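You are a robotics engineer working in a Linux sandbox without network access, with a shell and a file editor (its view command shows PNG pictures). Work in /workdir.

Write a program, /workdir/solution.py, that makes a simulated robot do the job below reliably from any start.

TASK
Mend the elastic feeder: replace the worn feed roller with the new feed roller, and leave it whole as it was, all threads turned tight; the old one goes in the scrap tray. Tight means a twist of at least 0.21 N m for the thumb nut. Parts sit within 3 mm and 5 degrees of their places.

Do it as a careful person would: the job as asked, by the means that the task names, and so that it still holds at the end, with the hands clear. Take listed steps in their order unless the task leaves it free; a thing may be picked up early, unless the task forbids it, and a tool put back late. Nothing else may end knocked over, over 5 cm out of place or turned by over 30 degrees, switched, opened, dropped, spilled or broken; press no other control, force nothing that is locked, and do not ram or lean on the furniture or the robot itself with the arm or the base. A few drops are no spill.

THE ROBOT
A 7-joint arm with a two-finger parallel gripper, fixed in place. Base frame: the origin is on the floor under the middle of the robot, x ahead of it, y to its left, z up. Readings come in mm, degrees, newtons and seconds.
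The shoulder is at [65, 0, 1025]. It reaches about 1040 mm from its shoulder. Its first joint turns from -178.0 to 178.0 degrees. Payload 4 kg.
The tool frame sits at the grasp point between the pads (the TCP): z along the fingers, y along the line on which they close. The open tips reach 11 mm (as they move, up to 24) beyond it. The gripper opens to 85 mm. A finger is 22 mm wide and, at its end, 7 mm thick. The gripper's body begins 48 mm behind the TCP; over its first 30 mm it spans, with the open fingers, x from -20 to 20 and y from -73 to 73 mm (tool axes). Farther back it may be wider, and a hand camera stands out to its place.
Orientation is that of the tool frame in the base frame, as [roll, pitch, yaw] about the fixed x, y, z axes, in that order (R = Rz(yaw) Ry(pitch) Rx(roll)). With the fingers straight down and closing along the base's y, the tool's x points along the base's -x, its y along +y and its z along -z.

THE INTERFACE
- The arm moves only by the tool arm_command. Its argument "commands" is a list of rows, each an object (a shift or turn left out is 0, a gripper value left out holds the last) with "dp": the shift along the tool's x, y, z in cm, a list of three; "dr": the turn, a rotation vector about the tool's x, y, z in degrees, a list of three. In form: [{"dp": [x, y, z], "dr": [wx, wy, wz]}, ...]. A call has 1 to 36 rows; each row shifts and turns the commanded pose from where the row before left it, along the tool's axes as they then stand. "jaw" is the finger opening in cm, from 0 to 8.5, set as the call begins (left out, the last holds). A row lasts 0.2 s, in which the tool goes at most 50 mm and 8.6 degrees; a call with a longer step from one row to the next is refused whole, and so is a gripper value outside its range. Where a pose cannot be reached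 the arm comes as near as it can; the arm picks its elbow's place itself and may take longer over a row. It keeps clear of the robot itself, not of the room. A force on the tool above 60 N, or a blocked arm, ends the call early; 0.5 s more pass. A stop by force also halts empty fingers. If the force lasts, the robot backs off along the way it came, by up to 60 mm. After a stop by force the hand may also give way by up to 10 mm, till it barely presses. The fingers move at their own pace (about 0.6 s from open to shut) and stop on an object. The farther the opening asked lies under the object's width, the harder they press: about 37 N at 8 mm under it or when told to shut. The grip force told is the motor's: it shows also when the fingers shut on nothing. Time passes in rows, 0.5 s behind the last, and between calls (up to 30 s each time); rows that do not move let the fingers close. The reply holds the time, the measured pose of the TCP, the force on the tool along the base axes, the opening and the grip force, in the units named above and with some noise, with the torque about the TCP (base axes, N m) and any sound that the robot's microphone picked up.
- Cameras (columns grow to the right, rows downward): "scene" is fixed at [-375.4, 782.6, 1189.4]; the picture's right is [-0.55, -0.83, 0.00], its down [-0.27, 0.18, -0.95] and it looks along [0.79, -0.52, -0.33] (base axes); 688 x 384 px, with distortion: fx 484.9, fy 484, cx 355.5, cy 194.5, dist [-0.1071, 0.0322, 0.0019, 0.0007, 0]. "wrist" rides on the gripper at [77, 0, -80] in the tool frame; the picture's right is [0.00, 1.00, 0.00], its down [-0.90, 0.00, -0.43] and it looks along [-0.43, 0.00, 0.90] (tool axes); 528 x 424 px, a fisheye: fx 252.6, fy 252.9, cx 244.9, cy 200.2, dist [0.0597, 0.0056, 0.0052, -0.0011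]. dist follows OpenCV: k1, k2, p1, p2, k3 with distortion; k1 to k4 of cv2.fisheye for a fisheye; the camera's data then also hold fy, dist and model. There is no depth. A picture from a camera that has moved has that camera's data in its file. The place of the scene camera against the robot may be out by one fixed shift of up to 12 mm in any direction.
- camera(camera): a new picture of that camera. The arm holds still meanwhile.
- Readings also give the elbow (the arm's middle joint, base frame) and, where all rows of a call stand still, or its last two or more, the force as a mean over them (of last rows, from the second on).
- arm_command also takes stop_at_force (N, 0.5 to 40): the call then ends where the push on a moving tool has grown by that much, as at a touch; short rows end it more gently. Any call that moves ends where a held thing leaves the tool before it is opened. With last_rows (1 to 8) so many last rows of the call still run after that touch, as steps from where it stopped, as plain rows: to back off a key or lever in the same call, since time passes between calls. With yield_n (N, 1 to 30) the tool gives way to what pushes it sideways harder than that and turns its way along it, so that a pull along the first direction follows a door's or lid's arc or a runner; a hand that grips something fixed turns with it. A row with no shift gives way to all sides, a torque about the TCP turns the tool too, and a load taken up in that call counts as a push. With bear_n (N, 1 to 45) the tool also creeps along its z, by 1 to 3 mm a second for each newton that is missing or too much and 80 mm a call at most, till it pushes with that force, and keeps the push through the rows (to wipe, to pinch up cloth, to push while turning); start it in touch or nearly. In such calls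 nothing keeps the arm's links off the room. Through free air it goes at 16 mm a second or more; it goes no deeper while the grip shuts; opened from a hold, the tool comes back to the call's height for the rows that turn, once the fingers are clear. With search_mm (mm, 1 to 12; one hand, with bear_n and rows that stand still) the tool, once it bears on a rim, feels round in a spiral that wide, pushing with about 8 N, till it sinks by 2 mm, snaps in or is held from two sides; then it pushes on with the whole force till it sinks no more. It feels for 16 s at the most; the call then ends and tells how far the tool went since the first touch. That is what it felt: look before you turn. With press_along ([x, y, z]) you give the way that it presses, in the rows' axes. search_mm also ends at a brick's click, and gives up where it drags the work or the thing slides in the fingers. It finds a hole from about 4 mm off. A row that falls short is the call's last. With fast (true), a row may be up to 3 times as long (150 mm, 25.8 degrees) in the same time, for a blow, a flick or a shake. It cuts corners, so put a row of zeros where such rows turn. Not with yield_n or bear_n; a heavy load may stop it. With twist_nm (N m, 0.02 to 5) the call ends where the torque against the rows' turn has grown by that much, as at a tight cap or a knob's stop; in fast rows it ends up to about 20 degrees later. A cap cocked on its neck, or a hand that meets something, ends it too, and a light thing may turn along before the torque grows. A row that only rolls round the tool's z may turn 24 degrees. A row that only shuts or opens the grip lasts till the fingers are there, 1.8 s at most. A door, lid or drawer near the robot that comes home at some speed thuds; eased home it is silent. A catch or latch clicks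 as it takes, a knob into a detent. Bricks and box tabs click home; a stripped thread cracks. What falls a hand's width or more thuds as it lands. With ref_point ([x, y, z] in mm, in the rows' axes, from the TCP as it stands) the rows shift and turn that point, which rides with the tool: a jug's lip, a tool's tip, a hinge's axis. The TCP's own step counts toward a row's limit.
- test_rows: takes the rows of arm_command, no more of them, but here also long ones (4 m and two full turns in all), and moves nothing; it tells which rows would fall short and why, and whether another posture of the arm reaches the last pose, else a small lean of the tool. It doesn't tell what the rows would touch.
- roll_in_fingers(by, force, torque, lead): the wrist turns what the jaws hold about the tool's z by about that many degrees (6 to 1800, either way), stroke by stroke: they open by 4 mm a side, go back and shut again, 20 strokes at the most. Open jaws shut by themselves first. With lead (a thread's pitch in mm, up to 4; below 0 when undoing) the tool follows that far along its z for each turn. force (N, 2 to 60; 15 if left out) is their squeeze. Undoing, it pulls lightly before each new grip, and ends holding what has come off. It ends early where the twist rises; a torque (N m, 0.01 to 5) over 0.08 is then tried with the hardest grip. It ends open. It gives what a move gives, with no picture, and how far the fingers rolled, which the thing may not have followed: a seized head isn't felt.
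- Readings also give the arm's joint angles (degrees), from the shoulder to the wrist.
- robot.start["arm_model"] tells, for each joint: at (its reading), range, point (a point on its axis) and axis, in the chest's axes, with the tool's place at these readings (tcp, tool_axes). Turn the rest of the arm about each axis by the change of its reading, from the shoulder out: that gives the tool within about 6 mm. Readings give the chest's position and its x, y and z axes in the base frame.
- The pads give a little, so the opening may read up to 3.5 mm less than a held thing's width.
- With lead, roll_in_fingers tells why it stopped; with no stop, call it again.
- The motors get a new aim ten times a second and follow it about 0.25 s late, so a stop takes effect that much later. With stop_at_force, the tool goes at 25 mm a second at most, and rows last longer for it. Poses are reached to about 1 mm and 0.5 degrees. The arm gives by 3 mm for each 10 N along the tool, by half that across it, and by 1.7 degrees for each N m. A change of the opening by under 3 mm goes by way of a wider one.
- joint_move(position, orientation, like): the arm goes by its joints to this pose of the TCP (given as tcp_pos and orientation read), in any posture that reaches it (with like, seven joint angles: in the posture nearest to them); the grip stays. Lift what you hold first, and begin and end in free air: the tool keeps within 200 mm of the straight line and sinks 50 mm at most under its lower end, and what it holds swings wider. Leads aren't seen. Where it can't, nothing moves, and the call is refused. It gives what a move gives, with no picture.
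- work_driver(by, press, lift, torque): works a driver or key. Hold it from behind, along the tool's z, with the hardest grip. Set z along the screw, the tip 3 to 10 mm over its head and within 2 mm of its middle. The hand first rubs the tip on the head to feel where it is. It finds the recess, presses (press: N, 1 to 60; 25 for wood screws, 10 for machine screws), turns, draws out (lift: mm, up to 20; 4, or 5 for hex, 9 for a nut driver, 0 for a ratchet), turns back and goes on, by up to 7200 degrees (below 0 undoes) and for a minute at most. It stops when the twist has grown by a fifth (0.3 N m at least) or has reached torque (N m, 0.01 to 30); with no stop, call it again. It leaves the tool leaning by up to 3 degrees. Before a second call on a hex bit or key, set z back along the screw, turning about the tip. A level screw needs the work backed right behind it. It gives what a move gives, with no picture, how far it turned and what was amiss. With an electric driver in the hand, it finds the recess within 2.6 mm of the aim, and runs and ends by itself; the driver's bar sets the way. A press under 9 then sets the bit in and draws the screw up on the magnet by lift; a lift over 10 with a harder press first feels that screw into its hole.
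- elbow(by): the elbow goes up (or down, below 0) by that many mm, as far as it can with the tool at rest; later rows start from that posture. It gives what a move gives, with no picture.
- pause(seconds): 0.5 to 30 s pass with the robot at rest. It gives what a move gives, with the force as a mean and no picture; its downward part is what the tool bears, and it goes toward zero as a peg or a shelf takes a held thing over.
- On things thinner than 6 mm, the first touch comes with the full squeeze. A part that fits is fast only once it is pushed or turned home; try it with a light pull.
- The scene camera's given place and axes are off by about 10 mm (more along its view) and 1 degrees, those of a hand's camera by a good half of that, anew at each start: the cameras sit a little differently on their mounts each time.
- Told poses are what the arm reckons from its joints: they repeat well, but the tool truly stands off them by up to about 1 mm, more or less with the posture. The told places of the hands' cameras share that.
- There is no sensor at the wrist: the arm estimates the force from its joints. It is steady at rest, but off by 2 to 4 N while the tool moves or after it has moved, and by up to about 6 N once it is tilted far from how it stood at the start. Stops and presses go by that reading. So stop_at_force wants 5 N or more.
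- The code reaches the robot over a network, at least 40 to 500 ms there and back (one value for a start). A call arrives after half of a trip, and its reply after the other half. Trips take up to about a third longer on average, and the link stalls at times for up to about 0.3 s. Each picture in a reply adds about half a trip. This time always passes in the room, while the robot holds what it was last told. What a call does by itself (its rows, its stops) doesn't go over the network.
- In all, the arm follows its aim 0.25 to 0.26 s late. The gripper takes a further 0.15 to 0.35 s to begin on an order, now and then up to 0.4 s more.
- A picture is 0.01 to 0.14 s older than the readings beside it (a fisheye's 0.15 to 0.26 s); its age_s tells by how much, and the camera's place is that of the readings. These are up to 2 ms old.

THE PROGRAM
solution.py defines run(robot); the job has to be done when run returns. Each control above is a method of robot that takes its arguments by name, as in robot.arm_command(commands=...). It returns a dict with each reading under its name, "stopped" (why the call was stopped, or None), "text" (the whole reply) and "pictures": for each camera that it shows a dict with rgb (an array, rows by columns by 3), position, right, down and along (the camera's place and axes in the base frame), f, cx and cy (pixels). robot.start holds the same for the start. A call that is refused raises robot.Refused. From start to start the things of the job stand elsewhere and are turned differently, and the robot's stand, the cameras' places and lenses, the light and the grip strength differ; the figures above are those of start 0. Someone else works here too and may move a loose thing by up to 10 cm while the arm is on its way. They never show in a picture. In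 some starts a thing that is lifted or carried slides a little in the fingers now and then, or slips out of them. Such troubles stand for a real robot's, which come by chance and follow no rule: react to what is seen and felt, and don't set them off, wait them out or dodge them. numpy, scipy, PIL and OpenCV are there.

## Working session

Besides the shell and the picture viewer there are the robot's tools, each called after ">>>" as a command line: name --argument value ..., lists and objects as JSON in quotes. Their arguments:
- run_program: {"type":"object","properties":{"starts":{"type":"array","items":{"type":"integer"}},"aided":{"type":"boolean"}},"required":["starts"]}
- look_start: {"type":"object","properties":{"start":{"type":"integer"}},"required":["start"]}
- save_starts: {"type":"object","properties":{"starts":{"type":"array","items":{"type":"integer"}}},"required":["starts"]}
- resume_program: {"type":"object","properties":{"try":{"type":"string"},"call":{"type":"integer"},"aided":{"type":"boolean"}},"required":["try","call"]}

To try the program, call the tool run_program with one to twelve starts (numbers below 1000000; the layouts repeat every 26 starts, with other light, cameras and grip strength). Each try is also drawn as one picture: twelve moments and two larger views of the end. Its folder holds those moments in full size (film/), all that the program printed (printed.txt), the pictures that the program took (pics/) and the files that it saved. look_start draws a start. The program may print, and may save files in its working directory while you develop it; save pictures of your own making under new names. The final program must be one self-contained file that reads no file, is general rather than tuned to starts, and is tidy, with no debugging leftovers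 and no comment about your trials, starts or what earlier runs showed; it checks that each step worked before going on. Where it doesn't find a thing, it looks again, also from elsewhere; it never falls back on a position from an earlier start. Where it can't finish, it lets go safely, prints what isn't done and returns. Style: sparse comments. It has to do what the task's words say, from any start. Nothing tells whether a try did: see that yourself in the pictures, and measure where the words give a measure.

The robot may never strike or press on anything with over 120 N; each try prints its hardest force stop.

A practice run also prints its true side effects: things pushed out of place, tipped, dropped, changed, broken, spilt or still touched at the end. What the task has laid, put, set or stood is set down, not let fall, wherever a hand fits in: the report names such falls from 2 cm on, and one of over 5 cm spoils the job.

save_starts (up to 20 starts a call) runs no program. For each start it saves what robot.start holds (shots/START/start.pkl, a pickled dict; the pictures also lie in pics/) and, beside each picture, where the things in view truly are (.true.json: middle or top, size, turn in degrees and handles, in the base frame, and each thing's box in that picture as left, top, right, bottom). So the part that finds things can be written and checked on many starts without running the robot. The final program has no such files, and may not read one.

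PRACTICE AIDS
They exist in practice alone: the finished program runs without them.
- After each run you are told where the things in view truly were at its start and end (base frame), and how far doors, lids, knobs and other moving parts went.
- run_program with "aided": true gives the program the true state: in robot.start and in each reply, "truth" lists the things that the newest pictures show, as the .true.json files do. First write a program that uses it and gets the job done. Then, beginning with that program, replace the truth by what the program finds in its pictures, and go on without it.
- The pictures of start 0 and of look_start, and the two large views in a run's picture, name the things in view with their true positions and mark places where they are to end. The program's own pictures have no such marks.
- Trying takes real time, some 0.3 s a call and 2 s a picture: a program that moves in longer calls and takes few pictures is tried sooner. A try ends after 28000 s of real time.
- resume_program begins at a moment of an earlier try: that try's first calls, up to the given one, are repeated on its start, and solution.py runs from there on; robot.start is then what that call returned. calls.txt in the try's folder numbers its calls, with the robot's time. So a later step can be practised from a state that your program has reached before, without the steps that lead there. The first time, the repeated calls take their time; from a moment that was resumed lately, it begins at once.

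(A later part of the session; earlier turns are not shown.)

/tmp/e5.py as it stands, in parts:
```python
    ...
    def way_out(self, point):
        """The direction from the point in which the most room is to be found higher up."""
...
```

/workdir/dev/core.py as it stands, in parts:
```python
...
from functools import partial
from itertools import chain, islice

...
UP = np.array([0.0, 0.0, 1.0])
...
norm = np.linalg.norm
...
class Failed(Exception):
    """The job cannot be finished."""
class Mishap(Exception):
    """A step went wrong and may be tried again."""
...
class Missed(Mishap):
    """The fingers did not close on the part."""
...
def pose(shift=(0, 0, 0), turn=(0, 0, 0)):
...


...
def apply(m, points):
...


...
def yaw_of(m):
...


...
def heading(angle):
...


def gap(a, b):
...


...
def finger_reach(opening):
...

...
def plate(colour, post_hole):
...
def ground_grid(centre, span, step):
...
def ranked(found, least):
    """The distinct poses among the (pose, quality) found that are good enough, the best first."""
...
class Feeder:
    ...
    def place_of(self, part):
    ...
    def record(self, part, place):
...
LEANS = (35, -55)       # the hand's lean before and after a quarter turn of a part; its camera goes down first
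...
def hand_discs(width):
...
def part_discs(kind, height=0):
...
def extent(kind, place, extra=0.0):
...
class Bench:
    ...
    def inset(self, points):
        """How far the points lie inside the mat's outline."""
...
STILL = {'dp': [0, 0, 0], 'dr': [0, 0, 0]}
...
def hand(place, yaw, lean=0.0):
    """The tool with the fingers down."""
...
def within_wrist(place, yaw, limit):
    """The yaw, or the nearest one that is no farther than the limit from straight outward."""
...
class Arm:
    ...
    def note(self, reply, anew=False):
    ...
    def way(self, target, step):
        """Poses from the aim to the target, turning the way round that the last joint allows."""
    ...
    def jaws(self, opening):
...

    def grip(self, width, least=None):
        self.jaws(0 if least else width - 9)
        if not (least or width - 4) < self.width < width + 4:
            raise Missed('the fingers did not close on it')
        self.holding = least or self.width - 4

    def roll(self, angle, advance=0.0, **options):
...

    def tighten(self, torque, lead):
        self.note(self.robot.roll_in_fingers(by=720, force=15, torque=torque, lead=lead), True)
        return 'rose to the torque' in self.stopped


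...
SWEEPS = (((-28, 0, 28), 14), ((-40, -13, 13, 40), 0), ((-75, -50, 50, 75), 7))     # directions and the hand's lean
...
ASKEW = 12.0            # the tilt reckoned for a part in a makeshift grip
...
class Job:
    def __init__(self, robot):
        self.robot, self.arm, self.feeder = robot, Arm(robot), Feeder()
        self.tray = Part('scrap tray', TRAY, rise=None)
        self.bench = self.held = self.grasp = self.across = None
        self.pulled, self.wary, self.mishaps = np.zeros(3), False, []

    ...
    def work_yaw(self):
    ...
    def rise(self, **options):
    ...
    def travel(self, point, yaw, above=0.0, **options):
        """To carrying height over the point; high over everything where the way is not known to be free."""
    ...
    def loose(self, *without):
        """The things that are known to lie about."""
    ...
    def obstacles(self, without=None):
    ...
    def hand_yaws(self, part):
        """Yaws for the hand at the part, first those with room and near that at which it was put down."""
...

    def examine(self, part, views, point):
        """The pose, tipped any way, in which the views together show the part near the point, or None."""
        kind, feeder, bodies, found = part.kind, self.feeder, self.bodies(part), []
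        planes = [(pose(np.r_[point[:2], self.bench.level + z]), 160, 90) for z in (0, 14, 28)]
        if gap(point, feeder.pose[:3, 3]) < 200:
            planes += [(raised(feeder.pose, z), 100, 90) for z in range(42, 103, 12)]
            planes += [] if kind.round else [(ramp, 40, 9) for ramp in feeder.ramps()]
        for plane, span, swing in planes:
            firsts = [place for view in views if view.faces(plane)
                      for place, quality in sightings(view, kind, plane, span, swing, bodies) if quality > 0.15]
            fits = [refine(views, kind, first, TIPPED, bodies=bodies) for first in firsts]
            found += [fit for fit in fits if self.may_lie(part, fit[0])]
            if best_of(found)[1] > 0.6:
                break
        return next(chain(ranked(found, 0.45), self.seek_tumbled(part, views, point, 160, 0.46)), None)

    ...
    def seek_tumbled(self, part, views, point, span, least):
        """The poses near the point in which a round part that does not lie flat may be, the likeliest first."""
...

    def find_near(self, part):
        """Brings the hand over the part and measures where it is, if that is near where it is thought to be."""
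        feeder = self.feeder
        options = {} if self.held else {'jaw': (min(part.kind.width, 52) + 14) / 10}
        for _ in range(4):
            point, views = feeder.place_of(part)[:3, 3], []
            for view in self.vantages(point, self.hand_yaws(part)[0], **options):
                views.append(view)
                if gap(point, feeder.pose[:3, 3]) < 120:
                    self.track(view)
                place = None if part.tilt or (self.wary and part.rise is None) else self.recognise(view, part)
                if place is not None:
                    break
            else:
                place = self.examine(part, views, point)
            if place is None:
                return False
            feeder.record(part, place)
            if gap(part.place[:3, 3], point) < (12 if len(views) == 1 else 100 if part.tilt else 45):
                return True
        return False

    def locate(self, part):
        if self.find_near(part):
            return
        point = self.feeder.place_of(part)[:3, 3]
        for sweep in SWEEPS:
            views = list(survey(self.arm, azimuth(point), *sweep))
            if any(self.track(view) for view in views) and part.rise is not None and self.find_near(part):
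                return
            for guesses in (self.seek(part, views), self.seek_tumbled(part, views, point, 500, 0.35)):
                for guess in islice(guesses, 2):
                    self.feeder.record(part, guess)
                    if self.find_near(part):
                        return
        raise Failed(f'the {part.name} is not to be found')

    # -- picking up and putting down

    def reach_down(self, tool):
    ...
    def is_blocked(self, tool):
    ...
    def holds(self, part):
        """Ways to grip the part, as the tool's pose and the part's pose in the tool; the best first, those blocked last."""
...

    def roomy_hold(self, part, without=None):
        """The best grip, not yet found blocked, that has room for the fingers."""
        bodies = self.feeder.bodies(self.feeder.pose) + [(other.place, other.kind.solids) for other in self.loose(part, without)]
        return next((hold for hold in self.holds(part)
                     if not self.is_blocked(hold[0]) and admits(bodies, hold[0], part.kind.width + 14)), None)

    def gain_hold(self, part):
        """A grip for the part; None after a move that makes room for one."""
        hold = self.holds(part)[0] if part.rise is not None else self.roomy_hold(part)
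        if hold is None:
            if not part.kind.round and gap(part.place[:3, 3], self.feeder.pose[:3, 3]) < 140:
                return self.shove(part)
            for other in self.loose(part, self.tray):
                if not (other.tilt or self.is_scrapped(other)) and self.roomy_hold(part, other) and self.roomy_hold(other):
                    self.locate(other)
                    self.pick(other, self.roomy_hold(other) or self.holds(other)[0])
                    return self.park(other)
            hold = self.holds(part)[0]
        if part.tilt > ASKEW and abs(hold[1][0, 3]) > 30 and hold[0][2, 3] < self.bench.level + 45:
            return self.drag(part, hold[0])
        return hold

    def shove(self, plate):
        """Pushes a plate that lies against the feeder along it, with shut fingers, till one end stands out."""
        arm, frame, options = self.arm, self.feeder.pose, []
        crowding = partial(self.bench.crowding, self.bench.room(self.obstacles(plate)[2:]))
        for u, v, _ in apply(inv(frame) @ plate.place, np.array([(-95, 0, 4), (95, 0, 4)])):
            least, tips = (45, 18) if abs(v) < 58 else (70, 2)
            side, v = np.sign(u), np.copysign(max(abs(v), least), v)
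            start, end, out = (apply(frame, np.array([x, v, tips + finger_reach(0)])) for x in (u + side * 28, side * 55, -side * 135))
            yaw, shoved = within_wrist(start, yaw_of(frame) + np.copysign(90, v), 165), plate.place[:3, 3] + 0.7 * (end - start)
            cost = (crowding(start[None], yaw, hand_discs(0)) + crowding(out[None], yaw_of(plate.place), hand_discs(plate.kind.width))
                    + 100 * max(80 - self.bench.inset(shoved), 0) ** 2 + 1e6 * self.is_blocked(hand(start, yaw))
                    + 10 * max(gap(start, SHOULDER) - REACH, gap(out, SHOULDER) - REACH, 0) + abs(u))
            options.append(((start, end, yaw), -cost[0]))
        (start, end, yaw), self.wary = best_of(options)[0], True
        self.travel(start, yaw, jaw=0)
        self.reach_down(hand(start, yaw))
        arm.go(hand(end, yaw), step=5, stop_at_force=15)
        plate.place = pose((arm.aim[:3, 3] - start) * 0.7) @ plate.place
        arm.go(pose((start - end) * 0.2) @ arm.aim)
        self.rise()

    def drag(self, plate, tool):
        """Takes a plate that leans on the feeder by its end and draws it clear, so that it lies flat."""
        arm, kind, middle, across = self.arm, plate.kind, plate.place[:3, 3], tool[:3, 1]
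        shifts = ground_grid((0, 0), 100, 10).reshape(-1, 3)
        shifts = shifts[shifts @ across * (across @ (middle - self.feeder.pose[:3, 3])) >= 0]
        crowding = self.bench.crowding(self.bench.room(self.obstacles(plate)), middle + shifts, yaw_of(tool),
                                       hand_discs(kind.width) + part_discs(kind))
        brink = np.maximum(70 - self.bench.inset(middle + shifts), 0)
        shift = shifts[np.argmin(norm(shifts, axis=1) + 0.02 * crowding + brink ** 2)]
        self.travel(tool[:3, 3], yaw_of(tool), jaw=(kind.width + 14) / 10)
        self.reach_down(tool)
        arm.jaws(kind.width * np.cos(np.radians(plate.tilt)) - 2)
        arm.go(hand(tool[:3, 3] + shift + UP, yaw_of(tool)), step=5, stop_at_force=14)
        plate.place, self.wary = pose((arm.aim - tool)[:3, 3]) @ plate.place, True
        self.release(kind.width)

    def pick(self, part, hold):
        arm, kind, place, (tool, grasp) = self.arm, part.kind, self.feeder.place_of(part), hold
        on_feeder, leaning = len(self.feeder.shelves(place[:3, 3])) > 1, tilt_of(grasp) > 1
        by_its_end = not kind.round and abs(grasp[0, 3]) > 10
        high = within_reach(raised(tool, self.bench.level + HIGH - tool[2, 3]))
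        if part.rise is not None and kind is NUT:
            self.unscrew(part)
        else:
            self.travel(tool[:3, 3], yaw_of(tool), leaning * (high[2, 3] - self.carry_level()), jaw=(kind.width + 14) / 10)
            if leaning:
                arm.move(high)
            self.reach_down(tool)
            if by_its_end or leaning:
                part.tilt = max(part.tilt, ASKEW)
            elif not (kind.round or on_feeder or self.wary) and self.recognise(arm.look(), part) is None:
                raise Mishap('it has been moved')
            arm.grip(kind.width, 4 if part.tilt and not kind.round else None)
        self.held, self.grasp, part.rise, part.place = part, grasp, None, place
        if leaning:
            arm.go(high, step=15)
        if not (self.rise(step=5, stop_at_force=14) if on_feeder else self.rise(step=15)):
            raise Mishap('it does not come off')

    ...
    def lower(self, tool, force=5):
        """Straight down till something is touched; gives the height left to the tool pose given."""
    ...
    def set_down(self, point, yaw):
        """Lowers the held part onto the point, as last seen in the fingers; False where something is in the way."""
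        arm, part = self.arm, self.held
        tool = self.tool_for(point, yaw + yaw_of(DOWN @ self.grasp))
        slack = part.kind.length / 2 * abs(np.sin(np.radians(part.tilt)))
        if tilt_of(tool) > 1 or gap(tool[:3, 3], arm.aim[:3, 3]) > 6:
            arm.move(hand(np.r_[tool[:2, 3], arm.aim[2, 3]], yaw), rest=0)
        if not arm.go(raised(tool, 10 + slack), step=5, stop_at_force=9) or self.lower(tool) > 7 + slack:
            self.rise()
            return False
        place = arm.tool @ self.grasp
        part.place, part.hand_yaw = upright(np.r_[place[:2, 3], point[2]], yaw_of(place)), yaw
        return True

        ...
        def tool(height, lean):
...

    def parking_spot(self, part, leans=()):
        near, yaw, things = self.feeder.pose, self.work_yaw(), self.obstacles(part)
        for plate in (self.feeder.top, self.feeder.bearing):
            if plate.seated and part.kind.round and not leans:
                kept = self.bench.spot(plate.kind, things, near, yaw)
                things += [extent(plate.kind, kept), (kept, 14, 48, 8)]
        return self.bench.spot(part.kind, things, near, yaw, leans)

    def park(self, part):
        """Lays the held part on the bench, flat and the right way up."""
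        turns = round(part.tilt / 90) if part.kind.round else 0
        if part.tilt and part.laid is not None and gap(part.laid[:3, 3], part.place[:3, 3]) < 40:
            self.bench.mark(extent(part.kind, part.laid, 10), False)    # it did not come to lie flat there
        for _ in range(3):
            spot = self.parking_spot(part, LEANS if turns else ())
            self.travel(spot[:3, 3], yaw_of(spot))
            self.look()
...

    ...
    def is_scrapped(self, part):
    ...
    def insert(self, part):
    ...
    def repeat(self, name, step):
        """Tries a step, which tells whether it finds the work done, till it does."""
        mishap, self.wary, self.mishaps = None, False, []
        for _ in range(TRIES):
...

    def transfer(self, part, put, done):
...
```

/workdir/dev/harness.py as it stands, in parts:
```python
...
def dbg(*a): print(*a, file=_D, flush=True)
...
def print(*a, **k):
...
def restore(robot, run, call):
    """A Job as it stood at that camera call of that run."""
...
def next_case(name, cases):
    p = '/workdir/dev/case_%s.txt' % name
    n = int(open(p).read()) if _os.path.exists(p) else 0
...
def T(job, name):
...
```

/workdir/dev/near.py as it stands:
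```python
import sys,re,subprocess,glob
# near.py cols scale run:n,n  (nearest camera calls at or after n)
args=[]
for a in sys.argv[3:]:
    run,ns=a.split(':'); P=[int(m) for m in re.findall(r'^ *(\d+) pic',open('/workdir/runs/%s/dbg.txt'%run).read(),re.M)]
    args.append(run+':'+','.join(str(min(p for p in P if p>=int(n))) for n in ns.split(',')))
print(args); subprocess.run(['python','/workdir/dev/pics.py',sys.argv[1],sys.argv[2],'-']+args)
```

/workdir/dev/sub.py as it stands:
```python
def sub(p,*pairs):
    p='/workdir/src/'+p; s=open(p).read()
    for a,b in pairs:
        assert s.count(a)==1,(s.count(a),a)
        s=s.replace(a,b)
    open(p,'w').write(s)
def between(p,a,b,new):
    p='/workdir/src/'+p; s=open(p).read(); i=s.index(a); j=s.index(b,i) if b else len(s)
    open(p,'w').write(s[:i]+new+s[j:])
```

```bash
cd /workdir; cp -r src dev/src_071; cat > /tmp/ed.py <<'E'
import sys; sys.path.insert(0,'/workdir/dev')
from sub import *
sub('a_geometry.py',('from itertools import chain, islice','from itertools import chain, combinations, islice'))
sub('e_arm.py',
('''    def grip(self, width, least=None):
        self.jaws(0 if least else width - 9)
        if not (least or width - 4) < self.width < width + 4:
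            raise Missed('the fingers did not close on it')
        self.holding = least or self.width - 4
''','''    def grip(self, width, askew=False):
        self.jaws(0 if askew else width - 9)
        if not (4 < self.width < width + 11 if askew else abs(self.width - width) < 4):
            raise Missed('the fingers did not close on it')
        self.holding = 4 if askew else self.width - 4
'''),
('''    def tighten(self''','''    def wipe(self, shift, force):
        """Sideways, bearing down all the way."""
        count = int(np.clip(norm(shift) / 3, 1, 32))
        row = {'dp': (shift @ self.aim[:3, :3] / count / 10).tolist(), 'dr': [0, 0, 0]}
        self.note(self.robot.arm_command(commands=[STILL] * 3 + [row] * count + [STILL], bear_n=force), True)

    def tighten(self'''))
sub('g_job.py',
("self.pulled, self.wary, self.mishaps = np.zeros(3), False, []","self.pulled, self.wary, self.mishaps, self.nudges = np.zeros(3), False, [], 0"),
("mishap, self.wary, self.mishaps = None, False, []","mishap, self.wary, self.mishaps, self.nudges = None, False, [], 0"),
("def examine(self, part, views, point):","def examine(self, part, views, point, least):"),
("return next(chain(ranked(found, 0.45), self.seek_tumbled(part, views, point, 160, 0.46)), None)",
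 "return next(chain(ranked(found, max(least, 0.33)), self.seek_tumbled(part, views, point, 160, least + 0.01)), None)"),
("def find_near(self, part):","def find_near(self, part, least=0.45):"),
("place = self.examine(part, views, point)","place = self.examine(part, views, point, least)"),
('''        point = self.feeder.place_of(part)[:3, 3]
        for sweep in SWEEPS:
''','''        last = self.feeder.place_of(part)
        point = last[:3, 3]
        for sweep in SWEEPS:
'''),
('''                        return
        raise Failed(f'the {part.name} is not to be found')
''','''                        return
        self.feeder.record(part, last)
        if not (self.wary and self.find_near(part, 0.24)):      # among other things it shows less well
            raise Failed(f'the {part.name} is not to be found')
        if part.rise is None:
            part.tilt = part.tilt or ASKEW
'''),
("def roomy_hold(self, part, without=None):","def roomy_hold(self, part, *without):"),
("for other in self.loose(part, without)]\n        return next((hold","for other in self.loose(part, *without)]\n        return next((hold"),
("            arm.grip(kind.width, 4 if part.tilt and not kind.round else None)\n",
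'''            arm.grip(kind.width, part.tilt > 0)
            if kind.round and abs(arm.width - kind.width) > 4:
                part.tilt = ASKEW
'''),
("slack = part.kind.length / 2 * abs(np.sin(np.radians(part.tilt)))","slack = max(part.kind.length / 2 * abs(np.sin(np.radians(part.tilt))), 12) if part.tilt else 0"),
("def parking_spot(self, part, leans=()):\n        near, yaw, things = self.feeder.pose, self.work_yaw(), self.obstacles(part)",
 "def parking_spot(self, part, leans, keep_free):\n        near, yaw, things = self.feeder.pose, self.work_yaw(), [*self.obstacles(part), *keep_free]"),
("def park(self, part):","def park(self, part, *keep_free):"),
("self.parking_spot(part, LEANS if turns else ())","self.parking_spot(part, LEANS if turns else (), keep_free)"),
)
between('g_job.py','    def gain_hold(self','    def shove(self','''    def hindrance(self, part):
        """A loose part that can be picked up and has to go, alone or with another, to make room round this one."""
        near = [other for other in self.loose(part, self.tray) if not (other.tilt or self.is_scrapped(other))
                and gap(other.place[:3, 3], part.place[:3, 3]) < (other.kind.length + part.kind.length) / 2 + 40]
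        return next((other for others in chain(combinations(near, 1), combinations(near, 2))
                     if self.roomy_hold(part, *others) for other in others if self.roomy_hold(other)), None)

    def gain_hold(self, part):
        """A grip for the part; None after a move that makes room for one."""
        hold = self.holds(part)[0] if part.rise is not None else self.roomy_hold(part)
        if hold is None:
            other, self.nudges = self.hindrance(part), self.nudges + 1
            if other and self.nudges % 4:
                self.locate(other)
                self.pick(other, self.roomy_hold(other) or self.holds(other)[0])
                return self.park(other, extent(part.kind, part.place, 25))
            if not part.kind.round:
                beside = gap(part.place[:3, 3], self.feeder.pose[:3, 3]) < 140
                if beside and (self.nudges % 2 or part.tilt > 35):
                    return self.shove(part)
                if part.tilt <= 35:
                    return self.draw_out(part)
            hold = self.holds(part)[0]
        if part.tilt > ASKEW and abs(hold[1][0, 3]) > 30 and hold[0][2, 3] < self.bench.level + 45:
            return self.drag(part, hold[0])
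        return hold

''')
between('g_job.py','    def drag(self','        self.travel(tool[:3, 3], yaw_of(tool), jaw=(kind.width + 14) / 10)\n        self.reach_down(tool)\n        arm.jaws(kind','''    def way_out(self, plate, yaw):
        """A short shift, not toward the feeder, to where the plate and a hand at this yaw have room."""
        middle, across = plate.place[:3, 3], heading(yaw + 90)
        shifts = ground_grid((0, 0), 100, 10).reshape(-1, 3)
        shifts = shifts[(shifts @ across * (across @ (middle - self.feeder.pose[:3, 3])) >= 0) & (norm(shifts, axis=1) > 15)]
        crowding = self.bench.crowding(self.bench.room(self.obstacles(plate)), middle + shifts, yaw,
                                       hand_discs(plate.kind.width) + part_discs(plate.kind))
        brink = np.maximum(70 - self.bench.inset(middle + shifts), 0)
        return shifts[np.argmin(norm(shifts, axis=1) + 0.02 * crowding + brink ** 2)]

    def draw_out(self, plate):
        """Presses on a plate that is hemmed in, with shut fingers, and draws it to where there is room."""
        top = apply(plate.place, UP * plate.kind.height) + UP * finger_reach(0)
        shift, room = self.way_out(plate, self.hand_yaws(plate)[0]), self.bench.room(self.obstacles(plate))
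        yaw = min((within_wrist(top, yaw_of(plate.place) + turn, 165) for turn in range(0, 360, 90)),
                  key=lambda to: self.bench.crowding(room, np.array([top, top + shift]), to, hand_discs(0)).sum()
                  + 1e6 * self.is_blocked(hand(top, to)))
        self.travel(top, yaw, jaw=0)
        self.reach_down(hand(top + UP * 10, yaw))
        self.lower(hand(top - UP * 4, yaw))
        self.arm.wipe(1.2 * shift, 12)
        plate.place, self.wary = pose(shift) @ plate.place, True
        self.rise()

    def drag(self, plate, tool):
        """Takes a plate that leans on the feeder by its end and draws it clear, so that it lies flat."""
        arm, kind, shift = self.arm, plate.kind, self.way_out(plate, yaw_of(tool))
''')
E
python /tmp/ed.py; cat > dev/x_fix.py <<'E'
def run(robot):
    R, call, which, put = next_case('fix', [('070_start320', 218, 'bearing', 'park'), ('070_start5164', 345, 'top', 'insert'), ('070_start5162', 262, 'new', 'insert'), ('070_start5166', 323, 'gear', 'insert')])
    job = restore(robot, R, call); f, arm = job.feeder, job.arm
    part = next(g for g in f.gears[::-1] if g.rise is None) if which == 'gear' else getattr(f, which)
    first = [1]; bring = job.bring_near
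    def once():
        if first: first.pop(); raise Mishap('test')
        bring()
    job.bring_near = once
    try: job.transfer(part, getattr(job, put), job.is_parked if put == 'park' else lambda part: part.seated)
    except Failed as e: print(e)
    finally: dbg('# END', T(job, part.name))
E
rm -f dev/case_fix.txt; python dev/build.py dev/harness.py dev/x_fix.py; grep -nE "^(2(1[5-9]|20)) " runs/070_start320/dbg.txt | cut -c1-110; grep -E "=====|DROP" runs/070_start320/dbg.txt | tail -3;  grep -E "^(34[3-9]) " runs/070_start5164/dbg.txt | cut -c1-110; grep -E "^(25[89]|26[0-3]) " runs/070_start5162/dbg.txt | cut -c1-110; grep -E "^(31[6-9]|32[0-4]) " runs/070_start5166/dbg.txt | cut -c1-110; python -m pyflakes dev/core.py 2>&1 | head
```

```text
293:215 629 travel/travel/move n=3 jaw=6.6 [542.3, -227.4, 886.2] [179.9, -0.1, 22.9] F [0.1, 1.9, -0.4] w 66.
294:216 pic vantages/look/look
296:217 632 travel/travel/move n=6 jaw=6.6 [517.9, -102.6, 886.6] [179.9, -0.1, 22.9] F [-0.9, -1.9, 0.0] w 66
297:218 pic vantages/look/look
302:219 640 travel/travel/move n=4 [518.3, -102.1, 1029.4] [179.9, -0.2, 22.9] F [-0.1, 0.5, -1.9] w 66.3 j7 1
303:220 641 travel/travel/move n=4 [645.5, -171.4, 1029.4] [-179.9, 0.0, 23.0] F [-2.1, -0.3, -0.5] w 66.3 j7 
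     # DROP gear at [-183.2 -115.1  142.3]
===== take off the bearing plate real 617
     # DROP bearing plate at [ 19.9  34.  139.9]
343 858 insert/release/rise n=2 [677.2, -221.2, 847.0] [-180.0, -0.1, 15.0] F [-1.2, -0.8, -1.1] w 54.5 j7 10 
344 859 travel/travel/move n=3 jaw=5.4 [677.3, -221.7, 847.1] [180.0, 0.0, 15.5] F [-0.4, -1.1, -1.0] w 54.5 j
345 pic vantages/look/look
346 862 travel/travel/move n=5 jaw=6.6 [630.8, -143.4, 846.4] [179.7, -0.1, 12.2] F [1.8, -0.7, -1.1] w 66.4 j
347 pic vantages/look/look
348 866 travel/travel/move n=14 jaw=0 [510.8, -170.7, 846.3] [-180.0, -0.1, 105.3] F [-0.1, -0.9, -0.6] w 0.0 
349 872 gain_hold/shove/reach_down n=24 sf=10 [511.0, -170.6, 731.1] [180.0, 0.0, 105.7] F [0.4, 0.1, 1.8] w 0
258 645 vantages/travel/move n=6 [579.2, -142.6, 861.9] [180.0, 0.0, -39.6] F [-0.6, 0.5, 1.3] w 46.5 j7 -40  
259 647 recover/release/open_round n=5 jaw=6.05 [579.2, -142.6, 861.9] [180.0, 0.0, -39.6] F [-0.3, 1.4, 0.9] 
260 651 travel/travel/move n=16 [579.6, -142.4, 862.5] [-179.9, 0.1, -170.1] F [-1.2, -1.4, -0.5] w 60.5 j7 -1
261 653 travel/travel/move n=3 jaw=5.4 [579.1, -142.6, 846.0] [-179.9, 0.2, -170.0] F [-0.8, 0.8, 0.9] w 54.2 
262 pic vantages/look/look
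263 654 travel/travel/move n=4 jaw=5.4 [578.8, -142.8, 926.5] [-179.8, 0.3, -170.0] F [-0.3, -0.2, -0.3] w 54.
316 854 vantages/travel/move n=6 [320.0, -504.4, 846.4] [179.9, -0.2, -48.5] F [-0.3, 0.1, -0.1] w 39.2 j7 -22
317 856 vantages/travel/jaws n=1 jaw=4.6 [320.0, -504.3, 846.3] [180.0, -0.1, -48.6] F [0.6, 0.4, -0.1] w 46.4
318 858 vantages/travel/move n=6 [320.0, -504.3, 846.3] [180.0, -0.1, -48.6] F [0.4, 0.4, -0.1] w 46.4 j7 -22 
319 860 recover/release/open_round n=5 jaw=6.04 [320.0, -504.3, 846.3] [180.0, -0.1, -48.6] F [0.5, 0.2, -0.5]
320 865 travel/travel/move n=20 jaw=5.4 [319.8, -504.9, 846.6] [-179.9, 0.1, 161.2] F [1.1, 0.4, -0.8] w 54.5 
321 pic vantages/look/look
322 867 travel/travel/move n=4 jaw=5.4 [319.9, -504.6, 926.9] [-179.9, 0.1, 161.2] F [0.8, -0.5, -0.2] w 54.5 
323 pic vantages/look/look
324 870 travel/travel/move n=3 [349.9, -414.2, 926.4] [-179.7, 0.1, 161.2] F [0.5, -0.4, 1.5] w 54.5 j7 -164  
python3.13: No module named pyflakes
```

>>> resume_program --try "070_start320" --call 218 --aided true

```text
start 320: the program ran to its end; ended at 810 s after 74 calls; force stops 0; side effects: none; picture: runs/072_start320/film.png
truly, at the start (base frame, mm): elastic feeder base middle [491.0, -149.0, 754.0], turned -157.0 degrees; feed roller middle [313.0, -113.0, 719.0], turned -152.0 degrees; pinch roller middle [473.0, -157.0, 735.0], turned -157.0 degrees; bearing plate middle [491.0, -149.0, 758.0], turned -157.0 degrees; top plate middle [491.0, -149.0, 781.0], turned -157.0 degrees; hand wheel middle [510.0, -141.0, 794.0], turned -157.0 degrees; thumb nut middle [563.0, -118.0, 792.0], turned -157.0 degrees; thumb nut middle [420.0, -180.0, 792.0], turned -157.0 degrees; worn feed roller middle [510.0, -141.0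, 735.0], turned -157.0 degrees; scrap top [318.0, -332.0, 708.0], turned -135.0 degrees
truly, at the end (base frame, mm): elastic feeder base middle [491.0, -149.0, 754.0], turned -157.0 degrees; feed roller middle [313.0, -113.0, 719.0], turned -152.0 degrees; pinch roller middle [472.0, -157.0, 735.0], turned -157.0 degrees; bearing plate middle [505.0, -279.0, 708.0], turned -148.0 degrees; gear middle [688.0, 16.0, 710.0], turned -142.0 degrees; gear middle [614.0, 27.0, 715.0], turned -154.0 degrees; top plate middle [541.0, 36.0, 708.0], turned -157.0 degrees; hand wheel middle [664.0, -48.0, 713.0], turned -157.0 degrees; thumb nut middle [628.0, -6.0, 711.0], turned -114.0 degrees; thumb nut middle [445.0, -55.0, 711.0], turned -36.0 degrees; worn feed roller middle [510.0, -141.0, 735.0], turned -157.0 degrees; scrap top [318.0, -332.0, 708.0], turned -135.0 degrees; scrap tray middle [318.0, -332.0, 720.0], turned -135.0 degrees; poly mailer middle [833.0, -226.0, 734.0], its own corners [[775.0, -460.0, 733.0], [1070.0, -191.0, 735.0], [891.0, 8.0, 733.0], [596.0, -261.0, 733.0]], 100% lying open; banded mailer bundle middle [834.0, -227.0, 718.0], turned 41.0 degrees
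bearing plate: test; trying again
bearing plate: something is in the way of the hand; trying again
```

```bash
cd /workdir; dev/story.sh 072
```

```text
q.84/.33; found@11 r- t17/19; !!17 bearing plate: something is in the way of the hand; q.85/.33; found@31 r- t17/19; MADE ROOM (10s); q.85/.42; found@50 r- t18/19; MADE ROOM (27s); q.79/.36; found@74 r- t0/0; END [' [ 37. 124.   4.] tilt 0 yaw 9']; 
```

>>> resume_program --try "070_start5164" --call 345 --aided true

```text
start 5164: the program ran to its end; ended at 1239 s after 204 calls; force stops 0; side effects: none; picture: runs/073_start5164/film.png
truly, at the start (base frame, mm): elastic feeder base middle [658.0, -227.0, 754.0], turned -165.0 degrees; feed roller middle [554.0, -390.0, 719.0], turned -110.0 degrees; pinch roller middle [638.0, -232.0, 735.0], turned -165.0 degrees; bearing plate middle [658.0, -227.0, 758.0], turned -165.0 degrees; gear middle [678.0, -222.0, 768.0], turned -165.0 degrees; gear middle [638.0, -232.0, 768.0], turned -157.0 degrees; top plate middle [658.0, -227.0, 781.0], turned -165.0 degrees; hand wheel middle [678.0, -222.0, 794.0], turned -165.0 degrees; thumb nut middle [733.0, -206.0, 792.0], turned -165.0 degrees; thumb nut middle [583.0, -248.0, 792.0], turned -165.0 degrees; worn feed roller middle [678.0, -222.0, 735.0], turned -165.0 degrees; scrap top [398.0, -247.0, 708.0], turned -52.0 degrees
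truly, at the end (base frame, mm): elastic feeder base middle [658.0, -227.0, 754.0], turned -164.0 degrees; feed roller middle [678.0, -222.0, 735.0], turned -94.0 degrees; pinch roller middle [638.0, -233.0, 735.0], turned -165.0 degrees; bearing plate middle [658.0, -227.0, 758.0], turned -164.0 degrees; gear middle [678.0, -221.0, 768.0], turned -165.0 degrees; gear middle [638.0, -232.0, 768.0], turned 159.0 degrees; top plate middle [658.0, -227.0, 781.0], turned -164.0 degrees; hand wheel middle [719.0, 9.0, 713.0], turned -105.0 degrees; thumb nut middle [751.0, -47.0, 711.0], turned -67.0 degrees; thumb nut middle [687.0, -52.0, 711.0], turned 75.0 degrees; worn feed roller middle [394.0, -244.0, 723.0], turned 150.0 degrees; scrap top [398.0, -247.0, 708.0], turned -52.0 degrees; scrap tray middle [398.0, -247.0, 720.0], turned -52.0 degrees; poly mailer middle [939.0, -331.0, 734.0], its own corners [[881.0, -565.0, 733.0], [1176.0, -296.0, 735.0], [997.0, -97.0, 733.0], [702.0, -366.0, 733.0]], 100% lying open; banded mailer bundle middle [940.0, -333.0, 718.0], turned 41.0 degrees; iron plug middle [891.0, 85.0, 725.0], turned 45.0 degrees
top plate: test; trying again
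top plate: it slid in the fingers; trying again
```

>>> resume_program --try "070_start5162" --call 262 --aided true

```text
start 5162: the program ran to its end; ended at 951 s after 146 calls; force stops 0; side effects: none; picture: runs/074_start5162/film.png
truly, at the start (base frame, mm): elastic feeder base middle [678.0, -82.0, 754.0], turned -80.0 degrees; feed roller middle [428.0, -271.0, 719.0], turned -102.0 degrees; pinch roller middle [681.0, -102.0, 735.0], turned -80.0 degrees; bearing plate middle [678.0, -82.0, 758.0], turned -80.0 degrees; top plate middle [678.0, -82.0, 781.0], turned -80.0 degrees; hand wheel middle [674.0, -62.0, 794.0], turned -80.0 degrees; thumb nut middle [665.0, -5.0, 792.0], turned -80.0 degrees; thumb nut middle [691.0, -159.0, 792.0], turned -80.0 degrees; worn feed roller middle [674.0, -62.0, 735.0], turned -80.0 degrees; scrap top [315.0, -328.0, 708.0], turned 153.0 degrees; scrap tray middle [315.0, -328.0, 720.0], turned 153.0 degrees
truly, at the end (base frame, mm): elastic feeder base middle [678.0, -82.0, 754.0], turned -80.0 degrees; feed roller middle [674.0, -62.0, 735.0], turned -104.0 degrees; pinch roller middle [681.0, -102.0, 735.0], turned -80.0 degrees; bearing plate middle [513.0, -322.0, 708.0], turned -155.0 degrees; gear middle [596.0, -156.0, 710.0], turned -155.0 degrees; gear middle [468.0, -133.0, 710.0], turned -92.0 degrees; top plate middle [533.0, -152.0, 708.0], turned -80.0 degrees; hand wheel middle [453.0, -203.0, 713.0], turned -95.0 degrees; thumb nut middle [608.0, -227.0, 711.0], turned -172.0 degrees; thumb nut middle [584.0, -87.0, 711.0], turned -163.0 degrees; worn feed roller middle [313.0, -327.0, 723.0], turned -50.0 degrees; scrap top [315.0, -328.0, 708.0], turned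 153.0 degrees; iron plug middle [820.0, 85.0, 725.0], turned 45.0 degrees; poly mailer middle [868.0, -331.0, 734.0], its own corners [[810.0, -565.0, 733.0], [1106.0, -296.0, 735.0], [926.0, -97.0, 733.0], [631.0, -366.0, 733.0]], 100% lying open; banded mailer bundle middle [870.0, -332.0, 718.0], turned 41.0 degrees
new feed roller: test; trying again
```

```bash
cd /workdir; dev/story.sh 073; dev/story.sh 074
```

```text
q.74/.42; found@11 r- t0/0; shove; MADE ROOM (14s); q.73/.42; found@27 r- t0/0; q.87/.84; q.86/.85; q.88/.86; q.87/.86; NOTFOUND@74 r- t0/0; survey; q; q.89/.86; q.87/.86; q.86/.84; q.87/.86; found@126 r- t0/0; grip30; MADE ROOM (208s); q.74/.42; found@151 r- t0/0; along -80; grip0; !!155 top plate: it slid in the fingers; q.69/.40; found@166 r- t0/0; along -60; grip52; q.72/.34; found@188 r- t0/0; grip52; found@204 r0.0 t0/0; END [' [ 0. -1. 77.] tilt 0 yaw 1']; 
q.41/.37; q.42/.29; NOTFOUND@10 r- t0/53; q.72/.29; q.45/.34; q.33/.30; NOTFOUND@30 r- t0/53; q.55/.45; q.25/.25; q.24; NOTFOUND@40 r- t81/53; q.42/.30; q.37/.37; NOTFOUND@51 r- t84/53; survey; q.68/.38; q.44/.37; q.30/.24; NOTFOUND@74 r- t0/53; q.69/.42; q.26/.24; q.43/.25; NOTFOUND@84 r- t60/53; survey; q.35/.34; q.45/.38; found@109 r- t0/53; grip42; feel; found@146 r0.0 t0/0; END []; 
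```

```bash
cd /workdir; grep -E "ranked|find_near|gain_hold " runs/073_start5164/dbg.txt | cut -c1-200 | head -30; echo;  grep -E "ranked|find_near|gain_hold |see_grasp|grip" runs/074_start5162/dbg.txt | cut -c1-200 | head -40; python dev/near.py 2 1.3 074_start5162:2,10,109,120
```

```text
     # ranked 0.45 ['[ 631. -143.  704.] 1 q0.74', '[ 575. -155.  704.] 2 q0.42']
     # find_near True top plate rise None tilt 0 true [631.0, -143.0, 708.0] err [ 0.2 -0.1  0.3] yaw -168.0/12.3 tilt 0 (16s)
     # gain_hold MADE ROOM (14s)
     # ranked 0.45 ['[ 678. -128.  704.] 1 q0.73', '[ 623. -143.  705.] 1 q0.42']
     # find_near True top plate rise None tilt 0 true [678.0, -128.0, 708.0] err [ 0.1 -0.2  0.3] yaw -165.0/15.4 tilt 0 (18s)
     # ranked 0.45 ['[783. -96. 704.] 3 q0.87', '[754. -59. 703.] 2 q0.84']
     # ranked 0.45 ['[754. -58. 704.] 2 q0.86', '[783. -95. 704.] 1 q0.85']
     # ranked 0.45 ['[783. -96. 704.] 2 q0.88', '[754. -58. 704.] 2 q0.86']
     # ranked 0.45 ['[755. -57. 704.] 3 q0.87', '[783. -95. 704.] 1 q0.86']
     # find_near False thumb nut rise None tilt 0 true [754.0, -57.0, 711.0] err [ 0.3 -0.5  0.8] yaw -61.0/-154.3 tilt 0 (127s)
     # ranked 0.25 ['[753. -59. 704.] 0 q1.78', '[782. -97. 704.] 0 q1.68']
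     # ranked 0.45 ['[783. -96. 704.] 2 q0.89', '[754. -58. 704.] 1 q0.86']
     # ranked 0.45 ['[755. -58. 705.] 2 q0.87', '[783. -95. 705.] 2 q0.86']
     # ranked 0.45 ['[783. -95. 705.] 2 q0.86', '[755. -58. 705.] 4 q0.84']
     # ranked 0.45 ['[784. -96. 704.] 2 q0.87', '[755. -58. 704.] 2 q0.86']
     # find_near True thumb nut rise None tilt 0 true [783.0, -96.0, 711.0] err [0.4 0.1 0.8] yaw 0.0/-178.7 tilt 0 (41s)
     # gain_hold MADE ROOM (208s)
     # ranked 0.45 ['[ 678. -129.  704.] 1 q0.74', '[ 622. -144.  704.] 1 q0.42']
     # find_near True top plate rise None tilt 0 true [677.0, -128.0, 708.0] err [ 0.6 -0.6  0.3] yaw -165.0/15.4 tilt 0 (13s)
     # gain_hold along -80 
     # ranked 0.45 ['[ 674. -121.  704.] 0 q0.69', '[ 621. -143.  704.] 0 q0.40']
     # find_near True top plate rise None tilt 0 true [675.0, -121.0, 708.0] err [-0.7 -0.2  0.3] yaw -158.0/21.8 tilt 0 (12s)
     # gain_hold along -60 
     # ranked 0.45 ['[ 602. -118.  704.] 0 q0.72', '[ 594. -120.  704.] 0 q0.34']
     # find_near True top plate rise None tilt 0 true [602.0, -118.0, 708.0] err [ 0.5 -0.   0.3] yaw -164.0/15.5 tilt 0 (12s)
     # find_near True top plate rise 0.0 tilt 0 true [658.0, -227.0, 781.0] err [ 0.1 -0.5  0.3] yaw -164.0/-164.5 tilt 0 

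     # ranked 0.45 ['[ 567. -121.  706.] 10 q0.41', '[ 565. -125.  710.] 8 q0.37']
     # ranked 0.46 ['[ 561. -139.  713.] 32 q0.42', '[ 586. -148.  722.] 84 q0.29']
     # find_near False new feed roller rise None tilt 0 true [568.0, -129.0, 729.0] err - yaw -161.0/-39.6 tilt 53 (13s)
     # ranked 0.25 ['[ 563. -125.  704.] 0 q0.72', '[ 559. -120.  704.] 0 q0.29']
     # ranked 0.45 ['[ 565. -121.  707.] 8 q0.45', '[ 560. -117.  715.] 8 q0.34']
     # ranked 0.46 ['[ 561. -133.  734.] 65 q0.33', '[ 554. -148.  721.] 60 q0.30']
     # find_near False new feed roller rise None tilt 0 true [568.0, -129.0, 729.0] err - yaw -161.0/-0.0 tilt 53 (16s)
     # ranked 0.35 ['[ 579. -143.  717.] 81 q0.55', '[ 555. -139.  734.] 84 q0.45']
     # ranked 0.45 ['[ 570. -132.  702.] 2 q0.25', '[ 576. -133.  717.] 6 q0.25']
     # ranked 0.46 ['[ 571. -134.  728.] 83 q0.24']
     # find_near False new feed roller rise None tilt 81 true [568.0, -129.0, 729.0] err - yaw -161.0/127.5 tilt 53 (17s)
     # ranked 0.45 ['[ 567. -119.  704.] 12 q0.42', '[ 560. -132.  722.] 11 q0.30']
     # ranked 0.46 ['[ 584. -118.  720.] 57 q0.37', '[ 580. -144.  710.] 39 q0.37']
     # find_near False new feed roller rise None tilt 84 true [568.0, -129.0, 729.0] err - yaw -161.0/-145.7 tilt 53 (17s)
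     # ranked 0.25 ['[ 564. -124.  704.] 0 q0.68', '[ 559. -121.  704.] 0 q0.38']
     # ranked 0.45 ['[ 564. -121.  706.] 7 q0.44', '[ 565. -126.  710.] 10 q0.37']
     # ranked 0.46 ['[ 551. -146.  729.] 88 q0.30', '[ 581. -132.  720.] 81 q0.24']
     # find_near False new feed roller rise None tilt 0 true [568.0, -129.0, 729.0] err - yaw -161.0/-0.0 tilt 53 (16s)
     # ranked 0.35 ['[ 576. -137.  721.] 60 q0.69', '[ 557. -138.  724.] 83 q0.42']
     # ranked 0.45 ['[ 568. -129.  704.] 5 q0.26', '[ 566. -137.  714.] 5 q0.24']
     # ranked 0.46 ['[ 576. -116.  714.] 53 q0.43', '[ 556. -110.  720.] 59 q0.25']
     # find_near False new feed roller rise None tilt 60 true [568.0, -129.0, 729.0] err - yaw -161.0/133.6 tilt 53 (18s)
     # ranked 0.25 ['[ 563. -124.  704.] 0 q0.35', '[ 569. -134.  704.] 0 q0.34']
     # ranked 0.45 ['[ 566. -121.  707.] 9 q0.45', '[ 560. -117.  713.] 7 q0.38']
     # find_near True new feed roller rise None tilt 0 true [568.0, -129.0, 729.0] err - yaw -161.0/-159.6 tilt 53 (13s)
113 865 pick/grip/jaws n=1 jaw=3.1 [563.9, -122.5, 745.3] [-179.7, 0.1, -169.8] F [-0.8, 0.4, 5.4] w 42.3 j7 -127   
     # see_grasp new feed roller q0.45 off [-7.   0.1 -0.6] rot [ 0.   3.2 -0. ] true [675.0, -50.0, 839.0] err - yaw -104.0/-80.1 tilt 16 
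     # see_grasp new feed roller q0.77 off [-5.8  0.3 -2.4] rot [ 0.   4.2 -0. ] true [673.0, -56.0, 839.0] err - yaw -104.0/-79.9 tilt 8 
     # see_grasp new feed roller q0.70 off [-6.1  0.3 -2.2] rot [ 0.   4.1 -0. ] true [673.0, -56.0, 839.0] err - yaw -104.0/-79.7 tilt 7 
     # find_near True new feed roller rise 0.0 tilt 0 true [674.0, -62.0, 735.0] err [-0.2 -0.3 -0.1] yaw -104.0/-79.8 tilt 0 
['074_start5162:3,10,109,126']
```

View /workdir/dev/m.png

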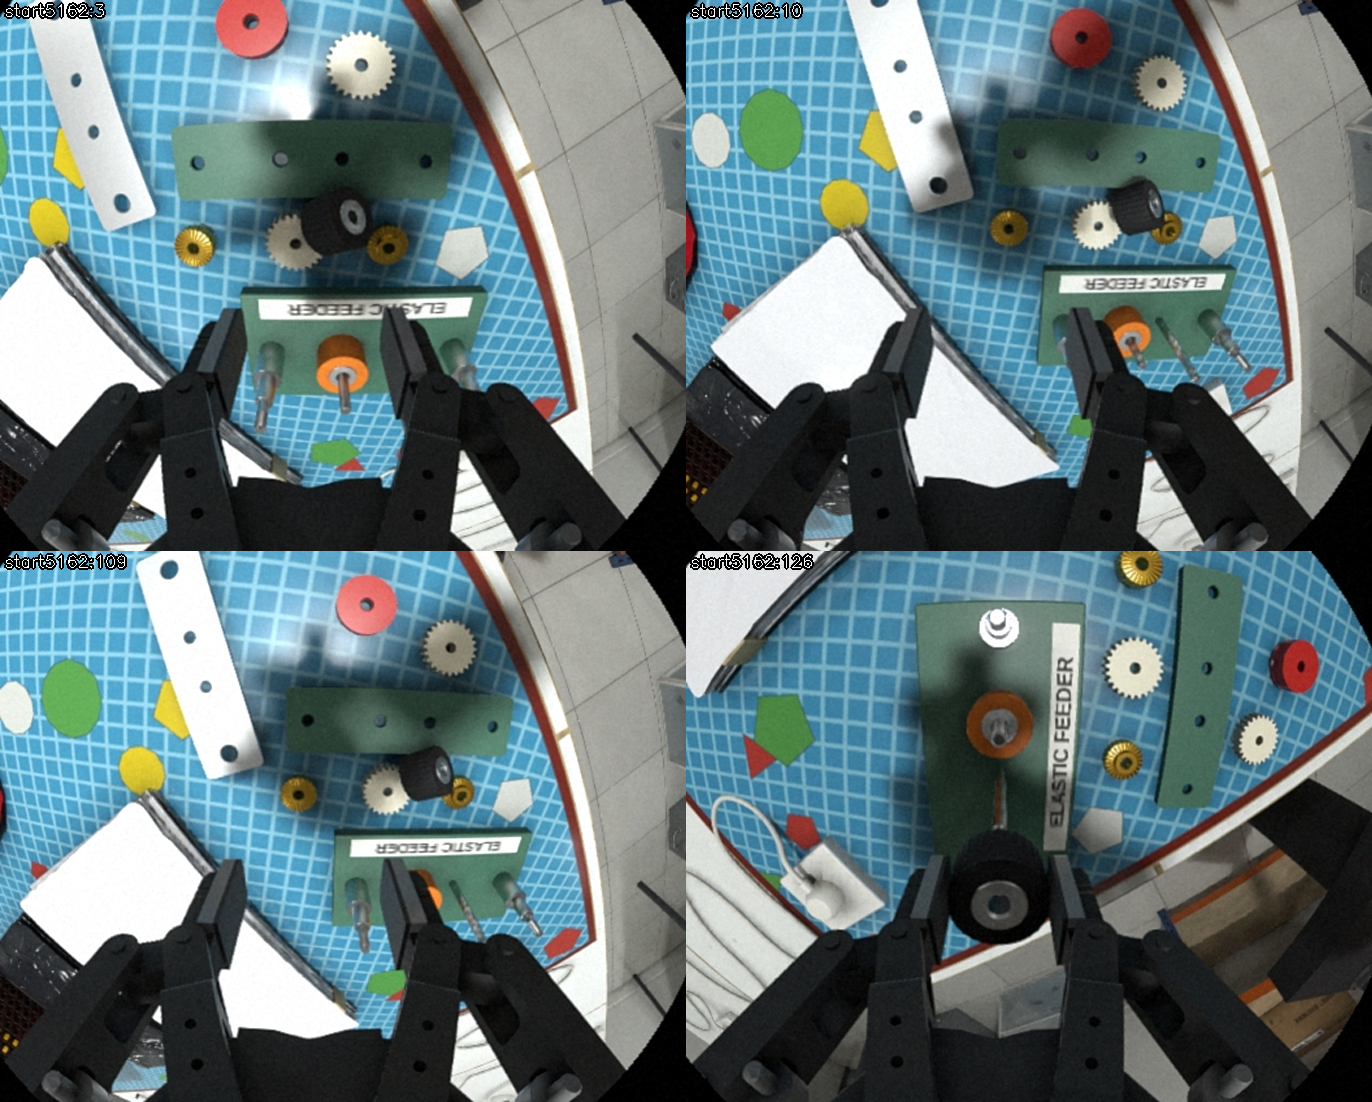

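```bash
cd /workdir; cat > /tmp/ed.py <<'E'
import sys; sys.path.insert(0,'/workdir/dev')
from sub import *
sub('g_job.py',
("        return next(chain(ranked(found, max(least, 0.33)), self.seek_tumbled(part, views, point, 160, least + 0.01)), None)",
"""        sure = sorted(ranked(found, 0.6), key=lambda place: gap(place[:3, 3], point))
        return next(chain(sure, ranked(found, max(least, 0.33)), self.seek_tumbled(part, views, point, 160, least)), None)"""),
('''            arm.grip(kind.width, part.tilt > 0)
            if kind.round and abs(arm.width - kind.width) > 4:
                part.tilt = ASKEW
''','''            arm.grip(kind.width, part.tilt > 0 or (self.wary and part.rise is None))
            if abs(arm.width - kind.width) > 4 and (kind.round or not part.tilt):
                part.tilt = ASKEW
'''))
E
python /tmp/ed.py; python dev/build.py; python -c "import solution"; wc solution.py; grep -nE "open\(|dbg|truth|pickle" solution.py
```

```text
 1792 11102 89509 solution.py
```

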